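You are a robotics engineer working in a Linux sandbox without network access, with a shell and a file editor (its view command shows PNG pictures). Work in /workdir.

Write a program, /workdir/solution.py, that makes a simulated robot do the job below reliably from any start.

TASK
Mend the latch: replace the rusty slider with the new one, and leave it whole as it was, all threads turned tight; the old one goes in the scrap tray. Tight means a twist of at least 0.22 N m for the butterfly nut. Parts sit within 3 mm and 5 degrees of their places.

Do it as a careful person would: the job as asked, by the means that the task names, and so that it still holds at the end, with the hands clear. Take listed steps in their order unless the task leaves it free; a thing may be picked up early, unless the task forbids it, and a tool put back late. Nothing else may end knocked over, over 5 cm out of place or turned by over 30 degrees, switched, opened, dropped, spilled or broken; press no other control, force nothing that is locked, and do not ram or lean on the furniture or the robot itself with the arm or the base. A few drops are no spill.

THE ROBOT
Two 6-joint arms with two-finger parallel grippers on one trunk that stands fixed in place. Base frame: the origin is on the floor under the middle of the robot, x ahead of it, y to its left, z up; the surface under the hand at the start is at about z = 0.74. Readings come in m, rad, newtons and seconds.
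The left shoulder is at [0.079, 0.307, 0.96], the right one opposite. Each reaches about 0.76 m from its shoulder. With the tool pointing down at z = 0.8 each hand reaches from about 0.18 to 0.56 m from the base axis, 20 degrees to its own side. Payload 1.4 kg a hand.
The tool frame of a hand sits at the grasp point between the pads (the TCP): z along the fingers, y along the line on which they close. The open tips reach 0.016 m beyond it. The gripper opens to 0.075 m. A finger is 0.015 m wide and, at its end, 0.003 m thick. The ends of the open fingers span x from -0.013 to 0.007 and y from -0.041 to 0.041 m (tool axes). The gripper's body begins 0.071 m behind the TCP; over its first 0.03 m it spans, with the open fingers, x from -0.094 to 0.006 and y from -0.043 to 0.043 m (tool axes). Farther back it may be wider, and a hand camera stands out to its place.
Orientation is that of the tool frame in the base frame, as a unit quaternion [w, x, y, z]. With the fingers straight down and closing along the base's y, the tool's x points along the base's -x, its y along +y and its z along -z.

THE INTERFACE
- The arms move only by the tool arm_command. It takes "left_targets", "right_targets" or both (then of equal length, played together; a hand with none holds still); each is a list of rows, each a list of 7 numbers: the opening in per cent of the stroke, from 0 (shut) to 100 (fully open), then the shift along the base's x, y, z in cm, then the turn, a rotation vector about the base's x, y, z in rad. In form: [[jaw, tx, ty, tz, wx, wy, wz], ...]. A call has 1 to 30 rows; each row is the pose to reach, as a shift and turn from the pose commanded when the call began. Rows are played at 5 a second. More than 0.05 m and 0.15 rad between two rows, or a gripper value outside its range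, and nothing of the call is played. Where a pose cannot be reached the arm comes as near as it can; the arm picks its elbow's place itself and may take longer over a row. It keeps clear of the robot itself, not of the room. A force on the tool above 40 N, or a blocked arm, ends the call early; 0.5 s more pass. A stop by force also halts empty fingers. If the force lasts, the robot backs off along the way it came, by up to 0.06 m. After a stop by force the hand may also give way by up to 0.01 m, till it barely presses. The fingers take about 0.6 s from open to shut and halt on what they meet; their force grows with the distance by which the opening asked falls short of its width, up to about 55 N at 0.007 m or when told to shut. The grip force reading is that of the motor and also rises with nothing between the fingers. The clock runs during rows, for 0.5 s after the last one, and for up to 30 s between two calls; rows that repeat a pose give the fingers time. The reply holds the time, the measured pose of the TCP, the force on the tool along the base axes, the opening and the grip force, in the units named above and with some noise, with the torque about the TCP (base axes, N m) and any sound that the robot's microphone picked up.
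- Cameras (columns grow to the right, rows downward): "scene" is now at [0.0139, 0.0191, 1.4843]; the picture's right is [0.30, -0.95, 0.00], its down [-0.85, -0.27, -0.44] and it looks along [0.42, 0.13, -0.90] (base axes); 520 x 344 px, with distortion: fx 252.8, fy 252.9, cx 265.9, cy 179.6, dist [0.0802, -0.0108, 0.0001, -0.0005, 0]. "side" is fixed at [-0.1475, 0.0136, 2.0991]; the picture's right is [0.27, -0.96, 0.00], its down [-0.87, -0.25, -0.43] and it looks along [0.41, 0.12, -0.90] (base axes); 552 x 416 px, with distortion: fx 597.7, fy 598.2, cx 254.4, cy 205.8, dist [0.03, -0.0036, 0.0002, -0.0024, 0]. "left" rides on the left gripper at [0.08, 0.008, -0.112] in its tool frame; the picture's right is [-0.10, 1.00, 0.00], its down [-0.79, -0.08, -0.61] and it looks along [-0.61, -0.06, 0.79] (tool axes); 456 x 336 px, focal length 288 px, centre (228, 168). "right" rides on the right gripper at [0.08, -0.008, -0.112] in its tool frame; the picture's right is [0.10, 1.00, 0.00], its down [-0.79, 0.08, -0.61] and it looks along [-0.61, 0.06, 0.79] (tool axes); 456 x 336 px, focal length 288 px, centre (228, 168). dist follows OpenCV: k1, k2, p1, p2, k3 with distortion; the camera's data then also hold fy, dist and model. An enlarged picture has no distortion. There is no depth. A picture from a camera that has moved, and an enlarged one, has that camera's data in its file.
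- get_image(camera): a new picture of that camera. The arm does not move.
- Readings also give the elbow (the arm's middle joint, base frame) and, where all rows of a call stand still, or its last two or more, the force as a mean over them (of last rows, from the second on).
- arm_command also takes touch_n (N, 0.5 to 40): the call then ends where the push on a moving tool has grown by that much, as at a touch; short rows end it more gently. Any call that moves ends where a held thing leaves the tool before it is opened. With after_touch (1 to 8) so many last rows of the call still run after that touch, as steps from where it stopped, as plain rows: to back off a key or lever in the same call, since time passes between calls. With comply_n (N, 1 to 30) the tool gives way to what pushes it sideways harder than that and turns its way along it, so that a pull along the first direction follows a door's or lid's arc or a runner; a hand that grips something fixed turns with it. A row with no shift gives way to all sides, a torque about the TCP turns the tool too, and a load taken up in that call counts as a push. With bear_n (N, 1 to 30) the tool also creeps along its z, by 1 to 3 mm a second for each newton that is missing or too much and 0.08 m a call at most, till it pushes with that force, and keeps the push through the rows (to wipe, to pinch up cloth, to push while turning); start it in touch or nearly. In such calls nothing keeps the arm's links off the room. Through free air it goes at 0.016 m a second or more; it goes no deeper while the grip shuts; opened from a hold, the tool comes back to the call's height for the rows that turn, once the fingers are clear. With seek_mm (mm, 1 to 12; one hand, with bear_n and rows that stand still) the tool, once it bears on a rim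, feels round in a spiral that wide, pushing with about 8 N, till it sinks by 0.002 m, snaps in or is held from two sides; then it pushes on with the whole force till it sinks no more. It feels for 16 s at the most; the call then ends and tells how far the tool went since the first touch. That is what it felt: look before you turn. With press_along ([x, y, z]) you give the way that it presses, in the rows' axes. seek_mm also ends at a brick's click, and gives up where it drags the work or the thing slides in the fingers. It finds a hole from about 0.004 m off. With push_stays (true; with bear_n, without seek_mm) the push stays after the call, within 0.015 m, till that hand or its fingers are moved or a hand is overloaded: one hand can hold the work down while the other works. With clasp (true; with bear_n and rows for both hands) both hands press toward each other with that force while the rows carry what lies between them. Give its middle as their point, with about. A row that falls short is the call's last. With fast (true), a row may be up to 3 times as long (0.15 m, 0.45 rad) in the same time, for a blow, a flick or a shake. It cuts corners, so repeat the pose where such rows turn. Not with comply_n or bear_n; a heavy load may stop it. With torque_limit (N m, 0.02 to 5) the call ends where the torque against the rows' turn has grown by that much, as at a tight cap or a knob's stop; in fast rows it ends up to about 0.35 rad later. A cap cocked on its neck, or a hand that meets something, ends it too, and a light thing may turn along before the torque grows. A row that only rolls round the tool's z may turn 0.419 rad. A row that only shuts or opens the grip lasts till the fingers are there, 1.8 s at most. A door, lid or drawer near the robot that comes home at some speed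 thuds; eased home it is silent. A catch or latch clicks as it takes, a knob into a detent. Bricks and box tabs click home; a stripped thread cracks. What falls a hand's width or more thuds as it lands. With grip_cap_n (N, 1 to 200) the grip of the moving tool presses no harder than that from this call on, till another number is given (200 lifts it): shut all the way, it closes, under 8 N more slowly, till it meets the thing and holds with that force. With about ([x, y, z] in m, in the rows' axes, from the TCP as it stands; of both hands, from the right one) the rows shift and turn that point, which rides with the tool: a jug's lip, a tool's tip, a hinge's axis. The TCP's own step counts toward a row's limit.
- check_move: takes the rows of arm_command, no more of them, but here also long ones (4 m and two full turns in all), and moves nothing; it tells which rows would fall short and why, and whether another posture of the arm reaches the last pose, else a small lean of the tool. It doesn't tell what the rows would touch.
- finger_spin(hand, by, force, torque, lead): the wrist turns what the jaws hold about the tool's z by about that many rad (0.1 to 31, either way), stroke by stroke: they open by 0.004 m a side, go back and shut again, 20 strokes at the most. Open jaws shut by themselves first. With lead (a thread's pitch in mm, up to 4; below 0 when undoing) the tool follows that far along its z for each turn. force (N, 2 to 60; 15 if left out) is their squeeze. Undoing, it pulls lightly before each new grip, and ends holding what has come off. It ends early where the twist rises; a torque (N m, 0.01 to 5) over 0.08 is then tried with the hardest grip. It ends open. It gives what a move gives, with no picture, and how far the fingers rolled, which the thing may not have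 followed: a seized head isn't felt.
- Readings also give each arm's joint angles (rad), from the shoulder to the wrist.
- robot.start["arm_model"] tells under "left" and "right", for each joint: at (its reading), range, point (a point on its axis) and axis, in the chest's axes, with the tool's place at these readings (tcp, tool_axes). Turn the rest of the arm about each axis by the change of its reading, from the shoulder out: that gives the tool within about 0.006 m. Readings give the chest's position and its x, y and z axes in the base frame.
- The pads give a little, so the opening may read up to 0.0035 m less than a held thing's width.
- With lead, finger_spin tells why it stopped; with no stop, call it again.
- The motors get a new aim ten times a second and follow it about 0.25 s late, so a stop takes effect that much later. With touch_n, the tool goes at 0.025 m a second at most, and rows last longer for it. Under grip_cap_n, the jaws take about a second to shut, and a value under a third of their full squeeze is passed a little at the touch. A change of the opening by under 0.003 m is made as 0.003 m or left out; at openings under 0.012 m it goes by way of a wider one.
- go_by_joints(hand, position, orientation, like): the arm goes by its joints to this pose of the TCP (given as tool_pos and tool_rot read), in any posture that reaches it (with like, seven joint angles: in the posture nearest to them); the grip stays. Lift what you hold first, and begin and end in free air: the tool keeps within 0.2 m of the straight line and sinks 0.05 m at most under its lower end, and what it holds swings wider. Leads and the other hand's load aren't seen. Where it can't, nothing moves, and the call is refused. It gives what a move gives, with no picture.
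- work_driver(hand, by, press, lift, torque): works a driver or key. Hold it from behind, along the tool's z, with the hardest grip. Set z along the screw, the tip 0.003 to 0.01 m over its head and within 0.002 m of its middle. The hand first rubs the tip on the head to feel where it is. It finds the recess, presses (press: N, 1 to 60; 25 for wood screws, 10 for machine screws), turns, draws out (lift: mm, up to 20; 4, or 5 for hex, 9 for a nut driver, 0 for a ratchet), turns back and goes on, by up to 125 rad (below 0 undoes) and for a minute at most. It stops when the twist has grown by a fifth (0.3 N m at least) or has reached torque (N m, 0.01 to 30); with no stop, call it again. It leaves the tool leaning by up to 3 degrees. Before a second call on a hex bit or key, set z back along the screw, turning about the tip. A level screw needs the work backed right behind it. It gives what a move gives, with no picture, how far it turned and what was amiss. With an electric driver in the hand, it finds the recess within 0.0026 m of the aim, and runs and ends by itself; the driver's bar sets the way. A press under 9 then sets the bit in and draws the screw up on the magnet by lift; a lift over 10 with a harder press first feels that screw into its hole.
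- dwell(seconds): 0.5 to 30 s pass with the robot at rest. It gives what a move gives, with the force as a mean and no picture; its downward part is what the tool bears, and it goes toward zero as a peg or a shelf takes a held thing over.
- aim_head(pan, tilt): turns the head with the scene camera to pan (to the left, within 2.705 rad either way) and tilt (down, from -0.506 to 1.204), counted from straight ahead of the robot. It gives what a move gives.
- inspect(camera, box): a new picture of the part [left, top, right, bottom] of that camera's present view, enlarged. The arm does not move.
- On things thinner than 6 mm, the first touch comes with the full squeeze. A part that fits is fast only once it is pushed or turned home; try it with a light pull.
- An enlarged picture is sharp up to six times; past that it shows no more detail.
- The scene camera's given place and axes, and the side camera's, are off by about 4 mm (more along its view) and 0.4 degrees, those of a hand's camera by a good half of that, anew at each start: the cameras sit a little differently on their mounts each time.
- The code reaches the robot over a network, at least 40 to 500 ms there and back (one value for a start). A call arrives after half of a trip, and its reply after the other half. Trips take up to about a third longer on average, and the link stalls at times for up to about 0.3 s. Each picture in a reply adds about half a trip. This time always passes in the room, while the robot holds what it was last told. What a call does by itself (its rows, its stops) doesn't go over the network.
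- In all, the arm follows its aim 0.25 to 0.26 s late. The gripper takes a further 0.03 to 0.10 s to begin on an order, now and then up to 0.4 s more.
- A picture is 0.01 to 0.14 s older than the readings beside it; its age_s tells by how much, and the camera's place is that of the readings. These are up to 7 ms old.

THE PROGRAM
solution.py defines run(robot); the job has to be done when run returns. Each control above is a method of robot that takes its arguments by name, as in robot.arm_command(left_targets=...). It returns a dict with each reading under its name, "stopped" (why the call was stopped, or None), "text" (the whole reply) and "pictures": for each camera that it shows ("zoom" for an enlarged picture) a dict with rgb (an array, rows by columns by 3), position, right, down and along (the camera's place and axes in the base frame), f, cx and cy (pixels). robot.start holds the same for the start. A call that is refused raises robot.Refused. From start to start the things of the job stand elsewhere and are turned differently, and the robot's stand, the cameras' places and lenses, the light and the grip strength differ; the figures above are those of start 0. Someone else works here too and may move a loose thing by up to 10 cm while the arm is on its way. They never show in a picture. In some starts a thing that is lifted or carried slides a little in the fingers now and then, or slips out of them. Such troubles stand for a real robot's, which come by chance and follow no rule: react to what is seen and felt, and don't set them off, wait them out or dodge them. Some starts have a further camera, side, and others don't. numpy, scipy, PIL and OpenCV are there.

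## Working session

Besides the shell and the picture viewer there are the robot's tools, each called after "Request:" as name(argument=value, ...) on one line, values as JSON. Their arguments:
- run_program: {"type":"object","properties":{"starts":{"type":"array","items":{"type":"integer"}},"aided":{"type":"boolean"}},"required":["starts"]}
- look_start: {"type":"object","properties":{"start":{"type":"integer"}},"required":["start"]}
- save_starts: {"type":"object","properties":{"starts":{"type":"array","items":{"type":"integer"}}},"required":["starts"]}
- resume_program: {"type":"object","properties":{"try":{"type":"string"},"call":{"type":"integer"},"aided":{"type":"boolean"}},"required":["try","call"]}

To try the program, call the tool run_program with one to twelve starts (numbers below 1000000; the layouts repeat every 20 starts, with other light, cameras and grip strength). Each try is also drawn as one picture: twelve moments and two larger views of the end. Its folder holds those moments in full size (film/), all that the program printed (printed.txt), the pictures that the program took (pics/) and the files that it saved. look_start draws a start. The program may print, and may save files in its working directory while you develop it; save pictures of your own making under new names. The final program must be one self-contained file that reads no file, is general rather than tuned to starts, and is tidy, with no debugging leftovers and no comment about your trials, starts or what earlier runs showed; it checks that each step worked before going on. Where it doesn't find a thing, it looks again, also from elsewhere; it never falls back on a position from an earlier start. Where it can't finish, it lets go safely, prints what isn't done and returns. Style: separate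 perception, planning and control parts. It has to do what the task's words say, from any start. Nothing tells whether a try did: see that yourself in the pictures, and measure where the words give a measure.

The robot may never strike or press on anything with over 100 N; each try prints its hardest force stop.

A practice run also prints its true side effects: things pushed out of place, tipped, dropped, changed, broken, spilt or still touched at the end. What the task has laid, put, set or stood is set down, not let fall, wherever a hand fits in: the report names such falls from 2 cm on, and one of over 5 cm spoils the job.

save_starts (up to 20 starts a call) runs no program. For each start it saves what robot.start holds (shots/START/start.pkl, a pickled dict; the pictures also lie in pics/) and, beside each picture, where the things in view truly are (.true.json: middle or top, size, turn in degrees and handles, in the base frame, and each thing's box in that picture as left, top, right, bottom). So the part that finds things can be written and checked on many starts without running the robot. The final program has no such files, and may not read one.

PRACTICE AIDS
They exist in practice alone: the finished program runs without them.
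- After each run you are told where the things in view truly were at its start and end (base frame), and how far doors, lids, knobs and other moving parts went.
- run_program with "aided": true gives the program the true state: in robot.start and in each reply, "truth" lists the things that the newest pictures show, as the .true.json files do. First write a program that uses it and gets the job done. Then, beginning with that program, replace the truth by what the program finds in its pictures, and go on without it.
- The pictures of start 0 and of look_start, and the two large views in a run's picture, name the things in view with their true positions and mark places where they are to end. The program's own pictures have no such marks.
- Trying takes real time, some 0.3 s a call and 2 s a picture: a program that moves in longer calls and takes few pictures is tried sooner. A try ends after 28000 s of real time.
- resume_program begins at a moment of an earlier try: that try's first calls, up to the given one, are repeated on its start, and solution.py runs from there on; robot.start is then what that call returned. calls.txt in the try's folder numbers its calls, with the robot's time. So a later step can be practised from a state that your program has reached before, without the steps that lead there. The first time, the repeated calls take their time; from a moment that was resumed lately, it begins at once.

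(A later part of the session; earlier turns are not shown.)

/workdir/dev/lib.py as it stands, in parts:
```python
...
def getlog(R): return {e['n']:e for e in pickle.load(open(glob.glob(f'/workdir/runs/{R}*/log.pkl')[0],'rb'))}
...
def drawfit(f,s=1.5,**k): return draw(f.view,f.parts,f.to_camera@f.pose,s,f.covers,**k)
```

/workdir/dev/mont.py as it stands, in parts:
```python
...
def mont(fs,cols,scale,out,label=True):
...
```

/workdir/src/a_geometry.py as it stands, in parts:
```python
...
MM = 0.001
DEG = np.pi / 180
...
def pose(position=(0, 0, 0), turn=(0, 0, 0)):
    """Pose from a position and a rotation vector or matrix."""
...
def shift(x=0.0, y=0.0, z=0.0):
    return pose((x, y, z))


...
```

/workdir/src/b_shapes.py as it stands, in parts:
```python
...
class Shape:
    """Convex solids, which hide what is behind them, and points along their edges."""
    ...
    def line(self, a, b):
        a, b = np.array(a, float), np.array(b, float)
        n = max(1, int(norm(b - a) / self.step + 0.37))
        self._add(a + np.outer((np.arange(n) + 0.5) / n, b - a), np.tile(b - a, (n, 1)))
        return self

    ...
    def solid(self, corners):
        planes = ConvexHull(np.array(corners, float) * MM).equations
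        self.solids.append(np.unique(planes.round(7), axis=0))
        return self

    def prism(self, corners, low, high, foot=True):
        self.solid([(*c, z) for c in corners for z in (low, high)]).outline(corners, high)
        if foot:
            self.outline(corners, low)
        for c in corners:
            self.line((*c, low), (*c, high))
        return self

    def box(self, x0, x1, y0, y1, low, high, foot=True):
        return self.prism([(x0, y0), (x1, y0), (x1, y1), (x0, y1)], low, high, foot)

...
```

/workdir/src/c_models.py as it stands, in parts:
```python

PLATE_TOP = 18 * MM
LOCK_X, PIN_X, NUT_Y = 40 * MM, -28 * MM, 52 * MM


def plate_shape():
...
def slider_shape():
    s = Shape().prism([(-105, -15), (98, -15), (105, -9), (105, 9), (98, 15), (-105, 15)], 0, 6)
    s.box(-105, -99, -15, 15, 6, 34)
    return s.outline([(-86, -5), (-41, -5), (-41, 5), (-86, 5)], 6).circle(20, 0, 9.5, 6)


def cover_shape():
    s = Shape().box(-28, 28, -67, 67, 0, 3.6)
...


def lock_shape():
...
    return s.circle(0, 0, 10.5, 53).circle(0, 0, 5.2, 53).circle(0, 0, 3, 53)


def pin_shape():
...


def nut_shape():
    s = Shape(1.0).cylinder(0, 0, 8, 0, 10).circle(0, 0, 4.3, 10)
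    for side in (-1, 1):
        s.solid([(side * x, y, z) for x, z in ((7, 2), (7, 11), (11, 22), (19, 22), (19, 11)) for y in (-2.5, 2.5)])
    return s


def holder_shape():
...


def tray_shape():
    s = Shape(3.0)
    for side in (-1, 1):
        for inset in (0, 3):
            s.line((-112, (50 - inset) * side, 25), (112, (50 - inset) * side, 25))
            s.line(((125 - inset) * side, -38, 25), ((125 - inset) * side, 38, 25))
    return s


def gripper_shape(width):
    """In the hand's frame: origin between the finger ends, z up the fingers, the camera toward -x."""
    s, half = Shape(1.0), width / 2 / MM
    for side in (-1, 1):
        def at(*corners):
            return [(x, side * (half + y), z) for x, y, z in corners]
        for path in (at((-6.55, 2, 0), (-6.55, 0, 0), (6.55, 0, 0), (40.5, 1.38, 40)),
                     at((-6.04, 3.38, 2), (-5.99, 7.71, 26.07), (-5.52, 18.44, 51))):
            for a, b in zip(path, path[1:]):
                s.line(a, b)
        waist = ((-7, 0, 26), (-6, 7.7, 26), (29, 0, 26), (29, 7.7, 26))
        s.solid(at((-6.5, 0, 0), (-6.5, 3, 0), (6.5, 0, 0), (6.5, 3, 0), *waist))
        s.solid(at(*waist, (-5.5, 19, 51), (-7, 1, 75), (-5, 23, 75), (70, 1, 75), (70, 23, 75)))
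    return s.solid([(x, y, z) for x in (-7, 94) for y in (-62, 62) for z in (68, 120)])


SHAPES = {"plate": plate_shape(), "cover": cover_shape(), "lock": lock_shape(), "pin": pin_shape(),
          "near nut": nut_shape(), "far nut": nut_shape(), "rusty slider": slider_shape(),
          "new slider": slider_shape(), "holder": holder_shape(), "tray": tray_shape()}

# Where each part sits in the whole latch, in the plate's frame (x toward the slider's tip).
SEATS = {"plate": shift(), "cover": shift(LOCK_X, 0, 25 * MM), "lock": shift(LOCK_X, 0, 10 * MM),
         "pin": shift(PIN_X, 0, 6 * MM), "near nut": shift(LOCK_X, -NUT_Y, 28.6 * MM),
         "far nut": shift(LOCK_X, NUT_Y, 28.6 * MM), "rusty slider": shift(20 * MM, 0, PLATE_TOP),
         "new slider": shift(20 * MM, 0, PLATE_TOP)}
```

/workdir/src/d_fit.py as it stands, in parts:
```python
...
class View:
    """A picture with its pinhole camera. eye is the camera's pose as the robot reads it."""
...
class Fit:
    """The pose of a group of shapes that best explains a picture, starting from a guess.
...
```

View /workdir/v/a.png

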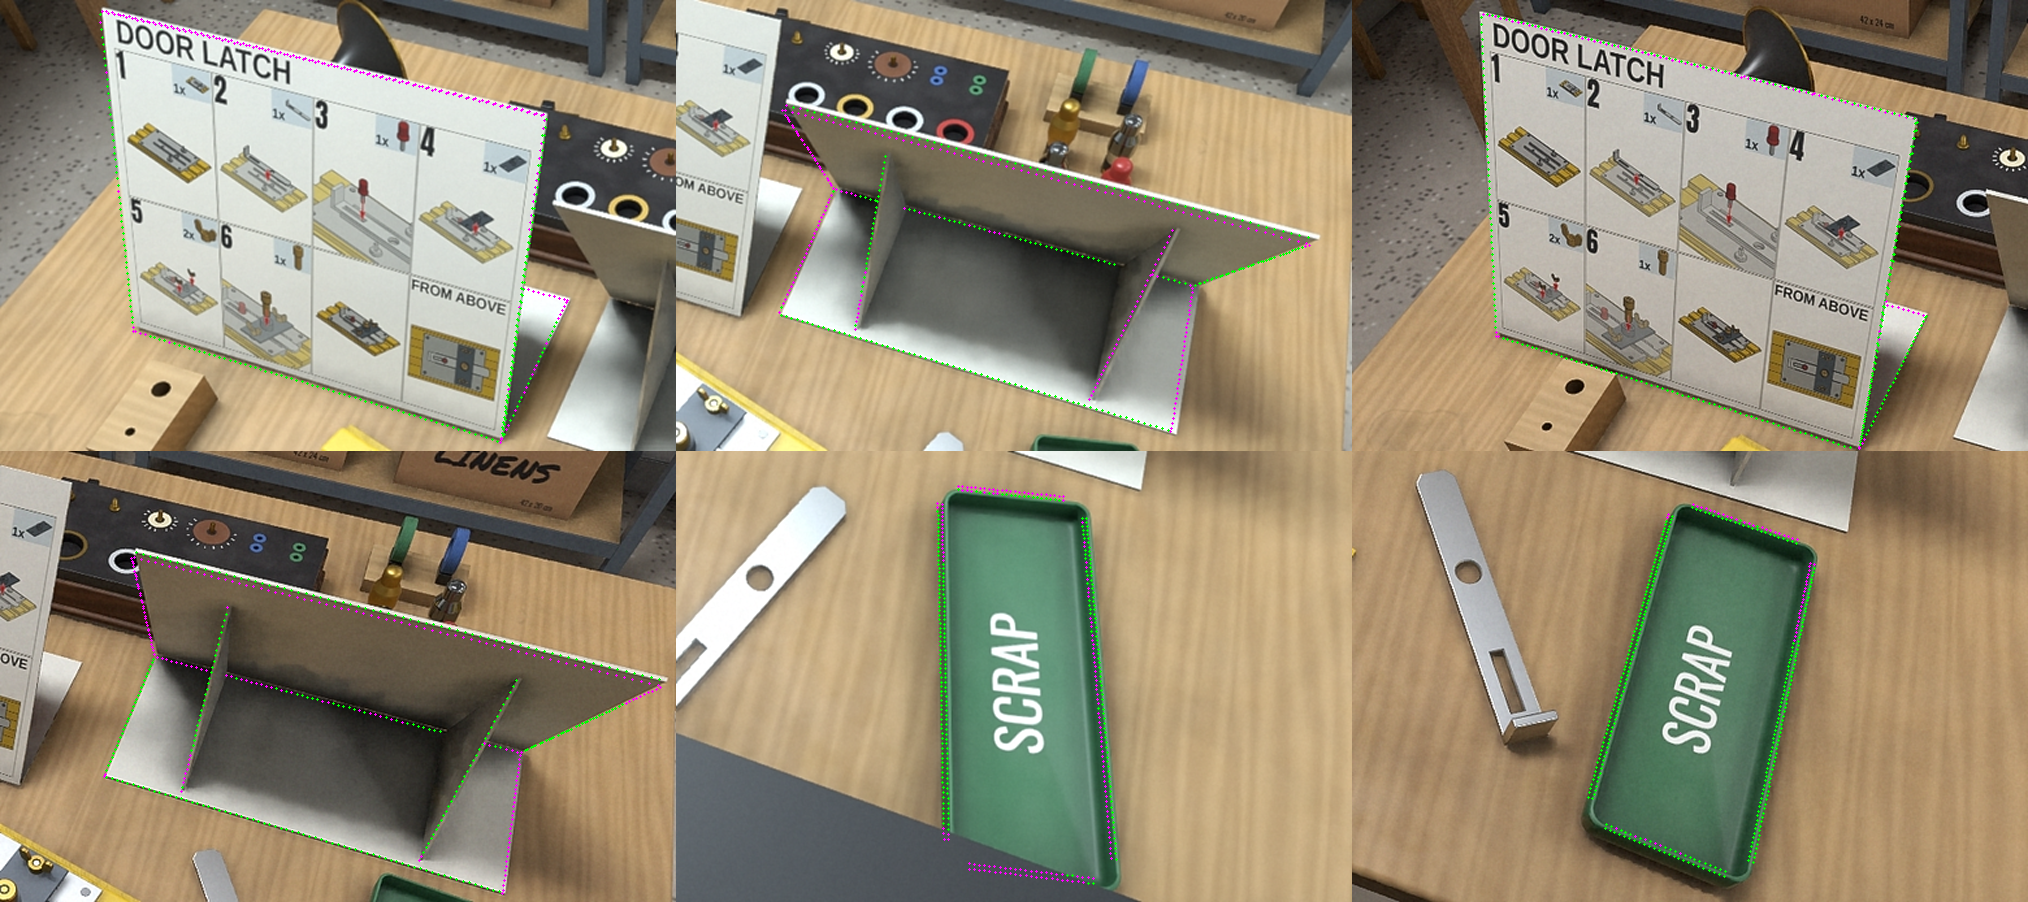

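```bash
cd /workdir && python3 - <<'E'
s=open('src/c_models.py').read()
old=s[s.index('def tray_shape'):s.index('def gripper_shape')]
new='''def tray_shape():
    s = Shape(3.0)
    for side in (-1, 1):
        for inset, z in ((-0.5, 25), (2.5, 25), (-0.5, 1.5)):
            s.line((-112, (50 - inset) * side, z), (112, (50 - inset) * side, z))
            s.line(((125 - inset) * side, -38, z), ((125 - inset) * side, 38, z))
        s.block((-125, 125), (47.5 * side, 50 * side), (0, 25)).block((122.5 * side, 125 * side), (-50, 50), (0, 25))
    return s.block((-125, 125), (-50, 50), (0, 4))


def leaflet_shape():
    s = Shape(6.0).box(-97, 96, -210, 210, 0, 2, foot=False)
    s.solid([(x, y, z) for x, z in ((-96, 2), (56, 265), (60, 263), (-92, 2)) for y in (-210, 210)])
    s.line((60, -210, 263), (60, 210, 263))
    for side in (-1, 1):
        s.line((-94, 210 * side, 2), (58, 210 * side, 264)).line((90, 126 * side, 2), (29, 126 * side, 210))
        s.solid([(x, 126 * side + y, z) for x, z in ((90, 2), (29, 210), (-92, 2)) for y in (-1, 1)])
    return s


'''
s=s.replace(old,new)
s=s.replace('s.solid([(x, y, z) for x in (-7, 94) for y in (-62, 62) for z in (68, 120)])','s.block((-7, 94), (-62, 62), (68, 120))')
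s=s[:s.index('SHAPES = ')]+'''SHAPES = {"plate": plate_shape(), "cover": cover_shape(), "lock": lock_shape(), "pin": pin_shape(),
          "holder": holder_shape(), "tray": tray_shape(), **dict.fromkeys(NUTS, nut_shape()),
          **dict.fromkeys(SLIDERS, slider_shape()), **dict.fromkeys(LEAFLETS, leaflet_shape()),
          "robot's deck": Shape().block((-150, 150), (-420, 420), (120, 135))}

# Where each part sits in the whole latch, in the plate's frame (x toward the slider's tip).
SEATS = {"cover": shift(40 * MM, 0, 25 * MM), "lock": shift(40 * MM, 0, 10 * MM), "pin": shift(-28 * MM, 0, 6 * MM),
         **{nut: shift(40 * MM, y * MM, 28.6 * MM) for nut, y in zip(NUTS, (-52, 52))},
         **dict.fromkeys(SLIDERS, shift(20 * MM, 0, 18 * MM))}
SLIDE = 121 * MM  # drawn back this far, a slider is clear of the cover

# Where the pegs stand in the holder, and how deep their shafts go.
HOLES = {"lock": shift(26 * MM, 0, 5 * MM), "pin": shift(-26 * MM, 0, 21 * MM)}
SHAFTS = {"lock": 35 * MM, "pin": 19 * MM}
'''
s=s.replace('''PLATE_TOP = 18 * MM
LOCK_X, PIN_X, NUT_Y = 40 * MM, -28 * MM, 52 * MM
''','''SLIDERS, PEGS = ("rusty slider", "new slider"), ("lock", "pin")
NUTS, LEAFLETS = ("first nut", "second nut"), ("first leaflet", "second leaflet")
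''')
open('src/c_models.py','w').write(s)
s=open('src/b_shapes.py').read()
s=s.replace('''    def prism(''','''    def block(self, xs, ys, zs):
        return self.solid(list(itertools.product(xs, ys, zs)))

    def prism(''')
open('src/b_shapes.py','w').write(s)
E
cd dev; cat > t.py <<'E'
from lib import *
L=getlog('018_start30');v=View(L[5]['pic']);cv2.imwrite('../v/b.png',v.rgb[...,::-1])
def ray(p,uv):
    v=View(p);q=cv2.undistortPoints(np.array([[uv]],float),v.lens,v.dist).ravel();return v.eye[:3,3],v.eye[:3,:3]@np.r_[q,1]
for z in(.84,.86,.88,.9):
  for uv in((110/.85,177/.85),(52/.85,264/.85)):
    o,d=ray(L[5]['pic'],uv);print(z,(o+d*(z-o[2])/d[2])*1000)
ims=[]
for R in('018_start30','018_start20','018_start26'):
    L=getlog(R)
    for e in L.values():
        if e.get('of')=='slider':
            t=[t for t in e['truth'] if t['name']=='slider'][0];v=View(e['pic'])
            f=Fit(v,v.eye,[(SHAPES['new slider'],np.eye(4))],pose((*t['centre'][:2],.74),(0,0,t['yaw']*DEG)),[.006]*3+[.01]*3);print(f.quality);ims.append(drawfit(f,2)[:,200:840])
mont(ims,3,1,'../v/a.png')
E
python3 t.py
```

```text
0.84 [159.  455.2 840. ]
0.84 [-85.9 446.4 840. ]
0.86 [154.6 441.8 860. ]
0.86 [-82.8 433.3 860. ]
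0.88 [150.2 428.5 880. ]
0.88 [-79.6 420.3 880. ]
0.9 [145.8 415.1 900. ]
0.9 [-76.4 407.2 900. ]
0.7054848771087457
0.6566248780339707
0.6200125493899681
```

View /workdir/v/a.png

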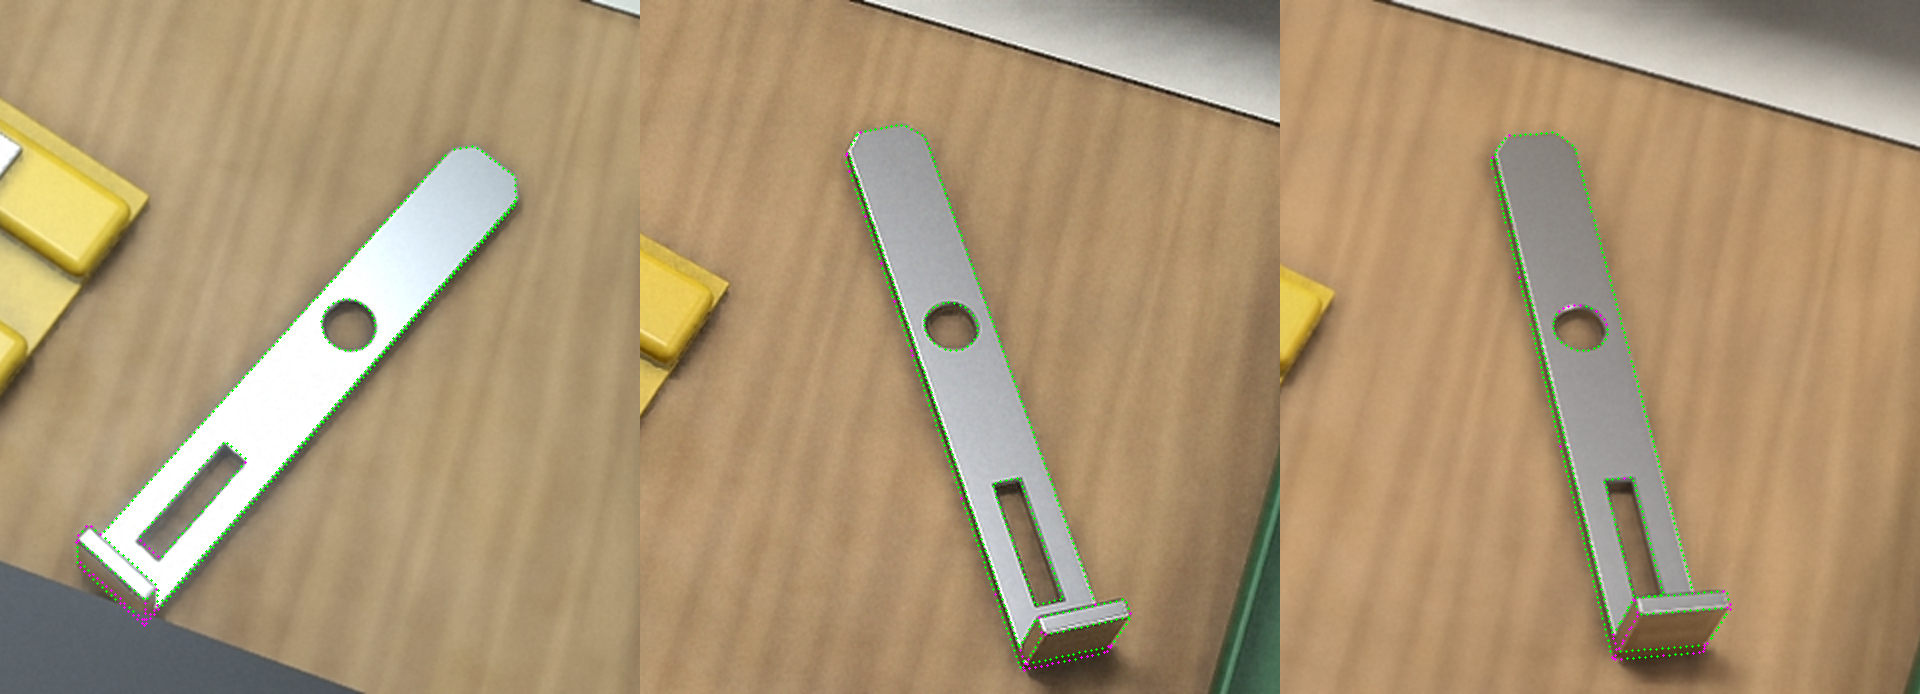

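```bash
cd /workdir && ls . src dev old && wc -l src/*.py
```

```text
.:
all.txt
dev
old
pics
runs
shots
solution.py
src
start0
v

dev:
P.pkl
ba.py
ba2.py
build.py
bundle.py
f1.py
f2.py
h1.py
h2.py
kin.py
lib.py
mont.py
rect.py
show.py
t.py
x1.py
x2.py
x3.py
x4.py
x5.py
x6.py
x7.py
x8.py
x9.py
x_base.py

old:
lib.py
src
x1.py
x2.py
x3.py
x4.py
x5.py
x6.py
x7.py
x8.py
x_base.py

src:
a_geometry.py
b_shapes.py
c_models.py
d_fit.py
m_chain.py
r_arm.py
   92 src/a_geometry.py
   93 src/b_shapes.py
   99 src/c_models.py
  197 src/d_fit.py
   85 src/m_chain.py
   94 src/r_arm.py
  660 total
```

```bash
cd /workdir && cat src/a_geometry.py src/b_shapes.py src/c_models.py
```

```text
import itertools

import cv2
import numpy as np
from scipy.spatial import ConvexHull
from scipy.spatial.transform import Rotation

MM = 0.001
DEG = np.pi / 180
UP = np.array([0.0, 0.0, 1.0])
TABLE = 0.74


class Trouble(Exception):
    """A step did not work."""


# ======================================================================================
# Geometry: poses are 4 x 4 matrices, in metres
# ======================================================================================

def pose(position=(0, 0, 0), turn=(0, 0, 0)):
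    """Pose from a position and a rotation vector or matrix."""
    T = np.eye(4)
    turn = np.asarray(turn, float)
    T[:3, :3] = turn if turn.ndim == 2 else cv2.Rodrigues(turn)[0]
    T[:3, 3] = position
    return T


def frame(position, axes):
    """Pose from a position and three roughly square axes."""
    return pose(position, Rotation.from_matrix(np.array(axes, float).T).as_matrix())


def shift(x=0.0, y=0.0, z=0.0):
    return pose((x, y, z))


def roll(angle):
    return pose(turn=(angle, 0, 0))


def pitch(angle):
    return pose(turn=(0, angle, 0))


def spin(angle):
    return pose(turn=(0, 0, angle))


def inv(T):
    return pose(-T[:3, :3].T @ T[:3, 3], T[:3, :3].T)


def apply(T, points):
    return np.asarray(points, float) @ T[:3, :3].T + T[:3, 3]


def rotvec(T):
    return Rotation.from_matrix(T[:3, :3]).as_rotvec()


def yaw_of(T):
    """The turn about the vertical that is left when a pose is set upright by the shortest way."""
    return np.arctan2(T[1, 0] - T[0, 1], T[0, 0] + T[1, 1])


def tilt_of(T):
    return np.arccos(np.clip(T[..., 2, 2], -1, 1))


def wrap(angle, period=2 * np.pi):
    return (angle + period / 2) % period - period / 2


def norm(v):
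    return float(np.linalg.norm(v))


def unit(v):
    return v / np.maximum(np.linalg.norm(v, axis=-1, keepdims=True), 1e-12)


def gap(A, B):
    """The shift and the turn (6 numbers, outer axes) that take pose A to pose B."""
    return np.r_[B[:3, 3] - A[:3, 3], rotvec(B[:3, :3] @ A[:3, :3].T)]


def nudged(T, step):
    """Pose T shifted and turned about its own origin by step (6 numbers, outer axes)."""
    return pose(T[:3, 3] + step[:3], pose(turn=step[3:])[:3, :3] @ T[:3, :3])


# ======================================================================================
# Perception 1: shapes of the things (sizes in mm, z = 0 at each thing's foot)
# ======================================================================================

class Shape:
    """Convex solids, which hide what is behind them, and points along their edges."""

    def __init__(self, step=2.0):
        self.step = step
        self.points = np.zeros((0, 3))
        self.tangents = np.zeros((0, 3))
        self.solids = []
        self.barrels = []

    def _add(self, points, tangents):
        self.points = np.vstack([self.points, points * MM])
        self.tangents = np.vstack([self.tangents, unit(tangents)])

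    def line(self, a, b):
        a, b = np.array(a, float), np.array(b, float)
        n = max(1, int(norm(b - a) / self.step + 0.37))
        self._add(a + np.outer((np.arange(n) + 0.5) / n, b - a), np.tile(b - a, (n, 1)))
        return self

    def outline(self, corners, z):
        for a, b in zip(corners, np.roll(corners, -1, axis=0)):
            self.line((*a, z), (*b, z))
        return self

    def circle(self, x, y, radius, z):
        n = max(12, int(2 * np.pi * radius / self.step))
        a = 2 * np.pi * np.arange(n) / n
        self._add(np.c_[x + radius * np.cos(a), y + radius * np.sin(a), np.full(n, z)],
                  np.c_[-np.sin(a), np.cos(a), np.zeros(n)])
        return self

    def solid(self, corners):
        planes = ConvexHull(np.array(corners, float) * MM).equations
        self.solids.append(np.unique(planes.round(7), axis=0))
        return self

    def block(self, xs, ys, zs):
        return self.solid(list(itertools.product(xs, ys, zs)))

    def prism(self, corners, low, high, foot=True):
        self.solid([(*c, z) for c in corners for z in (low, high)]).outline(corners, high)
        if foot:
            self.outline(corners, low)
        for c in corners:
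            self.line((*c, low), (*c, high))
        return self

    def box(self, x0, x1, y0, y1, low, high, foot=True):
        return self.prism([(x0, y0), (x1, y0), (x1, y1), (x0, y1)], low, high, foot)

    def cylinder(self, x, y, radius, low, high, foot=True, top=True):
        a = np.arange(14) * np.pi / 7
        self.solid([(x + radius * np.cos(t), y + radius * np.sin(t), z) for t in a for z in (low, high)])
        self.barrels.append(np.array([x, y, radius, low, high]) * MM)
        if top:
            self.circle(x, y, radius, high)
        if foot:
            self.circle(x, y, radius, low)
        return self

    def edges(self, eye):
        """Edge points and their directions, with the flanks of cylinders as seen from eye."""
        points, tangents = [self.points], [self.tangents]
        for x, y, radius, low, high in self.barrels:
            away = np.hypot(eye[0] - x, eye[1] - y)
            if away < 1.2 * radius:
                continue
            n = max(1, int((high - low) / (self.step * MM) + 0.37))
            z = low + (np.arange(n) + 0.5) / n * (high - low)
            for side in (-1, 1):
                a = np.arctan2(eye[1] - y, eye[0] - x) + side * np.arccos(radius / away)
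                points.append(np.c_[np.full(n, x + radius * np.cos(a)), np.full(n, y + radius * np.sin(a)), z])
                tangents.append(np.tile(UP, (n, 1)))
        return np.vstack(points), np.vstack(tangents)

    def hides(self, eye, points, margin=-0.15 * MM):
        """Which of the points lie behind this shape, grown by margin, as seen from eye."""
        hidden = np.zeros(len(points), bool)
        for planes in self.solids:
            at_point = points @ planes[:, :3].T + planes[:, 3] - margin
            rate = planes[:, :3] @ eye + planes[:, 3] - margin - at_point
            cross = -at_point / np.where(np.abs(rate) < 1e-12, 1e-12, rate)
            enter = np.where(rate < 0, cross, 0).max(1).clip(0)
            leave = np.where(rate >= 0, cross, 1).min(1).clip(None, 1)
            hidden |= enter < leave
        return hidden


SLIDERS, PEGS = ("rusty slider", "new slider"), ("lock", "pin")
NUTS, LEAFLETS = ("first nut", "second nut"), ("first leaflet", "second leaflet")


def plate_shape():
    s = Shape().box(-150, 150, -88, 88, 0, 4.2).box(-105, 105, -72, 72, 15, 18)
    for y in (-61, 0, 61):
        s.box(-148.5, 148.5, y - 14.4, y + 14.4, 4.2, 14)
    for side in (-1, 1):
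        s.circle(-92.2, 60 * side, 5, 18.8).circle(92.2, 60 * side, 5, 18.8)
        s.box(-60, 95.7, 15.7 * side, 19.8 * side, 18, 22)
        s.cylinder(40, 52 * side, 3, 25, 38, foot=False)
    return s.circle(-28, 0, 4.5, 18)


def slider_shape():
    s = Shape().prism([(-105, -15), (98, -15), (105, -9), (105, 9), (98, 15), (-105, 15)], 0, 6)
    s.box(-105, -99, -15, 15, 6, 34)
    return s.outline([(-86, -5), (-41, -5), (-41, 5), (-86, 5)], 6).circle(20, 0, 9.5, 6)


def cover_shape():
    s = Shape().box(-28, 28, -67, 67, 0, 3.6)
    return s.cylinder(0, 0, 15, 3.6, 20).circle(0, 0, 8.3, 20)


def lock_shape():
    s = Shape(1.0).cylinder(0, 0, 8.1, 0, 35, top=False).cylinder(0, 0, 12, 35, 51.4)
    return s.circle(0, 0, 10.5, 53).circle(0, 0, 5.2, 53).circle(0, 0, 3, 53)


def pin_shape():
    s = Shape(1.0).cylinder(0, 0, 3.8, 1.5, 19, top=False).cylinder(0, 0, 9, 19, 21.3)
    return s.cylinder(0, 0, 7.2, 21.3, 38, foot=False)


def nut_shape():
    s = Shape(1.0).cylinder(0, 0, 8, 0, 10).circle(0, 0, 4.3, 10)
    for side in (-1, 1):
        s.solid([(side * x, y, z) for x, z in ((7, 2), (7, 11), (11, 22), (19, 22), (19, 11)) for y in (-2.5, 2.5)])
    return s


def holder_shape():
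    return Shape().box(-55, 55, -30, 30, 0, 40).circle(26, 0, 9.2, 40).circle(-26, 0, 4.7, 40)


def tray_shape():
    s = Shape(3.0)
    for side in (-1, 1):
        for inset, z in ((-0.5, 25), (2.5, 25), (-0.5, 1.5)):
            s.line((-112, (50 - inset) * side, z), (112, (50 - inset) * side, z))
            s.line(((125 - inset) * side, -38, z), ((125 - inset) * side, 38, z))
        s.block((-125, 125), (47.5 * side, 50 * side), (0, 25)).block((122.5 * side, 125 * side), (-50, 50), (0, 25))
    return s.block((-125, 125), (-50, 50), (0, 4))


def leaflet_shape():
    s = Shape(6.0).box(-97, 96, -210, 210, 0, 2, foot=False)
    s.solid([(x, y, z) for x, z in ((-96, 2), (56, 265), (60, 263), (-92, 2)) for y in (-210, 210)])
    s.line((60, -210, 263), (60, 210, 263))
    for side in (-1, 1):
        s.line((-94, 210 * side, 2), (58, 210 * side, 264)).line((90, 126 * side, 2), (29, 126 * side, 210))
        s.solid([(x, 126 * side + y, z) for x, z in ((90, 2), (29, 210), (-92, 2)) for y in (-1, 1)])
    return s


def gripper_shape(width):
    """In the hand's frame: origin between the finger ends, z up the fingers, the camera toward -x."""
    s, half = Shape(1.0), width / 2 / MM
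    for side in (-1, 1):
        def at(*corners):
            return [(x, side * (half + y), z) for x, y, z in corners]
        for path in (at((-6.55, 2, 0), (-6.55, 0, 0), (6.55, 0, 0), (40.5, 1.38, 40)),
                     at((-6.04, 3.38, 2), (-5.99, 7.71, 26.07), (-5.52, 18.44, 51))):
            for a, b in zip(path, path[1:]):
                s.line(a, b)
        waist = ((-7, 0, 26), (-6, 7.7, 26), (29, 0, 26), (29, 7.7, 26))
        s.solid(at((-6.5, 0, 0), (-6.5, 3, 0), (6.5, 0, 0), (6.5, 3, 0), *waist))
        s.solid(at(*waist, (-5.5, 19, 51), (-7, 1, 75), (-5, 23, 75), (70, 1, 75), (70, 23, 75)))
    return s.block((-7, 94), (-62, 62), (68, 120))


SHAPES = {"plate": plate_shape(), "cover": cover_shape(), "lock": lock_shape(), "pin": pin_shape(),
          "holder": holder_shape(), "tray": tray_shape(), **dict.fromkeys(NUTS, nut_shape()),
          **dict.fromkeys(SLIDERS, slider_shape()), **dict.fromkeys(LEAFLETS, leaflet_shape()),
          "robot's deck": Shape().block((-150, 150), (-420, 420), (120, 135))}

# Where each part sits in the whole latch, in the plate's frame (x toward the slider's tip).
SEATS = {"cover": shift(40 * MM, 0, 25 * MM), "lock": shift(40 * MM, 0, 10 * MM), "pin": shift(-28 * MM, 0, 6 * MM),
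         **{nut: shift(40 * MM, y * MM, 28.6 * MM) for nut, y in zip(NUTS, (-52, 52))},
         **dict.fromkeys(SLIDERS, shift(20 * MM, 0, 18 * MM))}
SLIDE = 121 * MM  # drawn back this far, a slider is clear of the cover

# Where the pegs stand in the holder, and how deep their shafts go.
HOLES = {"lock": shift(26 * MM, 0, 5 * MM), "pin": shift(-26 * MM, 0, 21 * MM)}
SHAFTS = {"lock": 35 * MM, "pin": 19 * MM}
```

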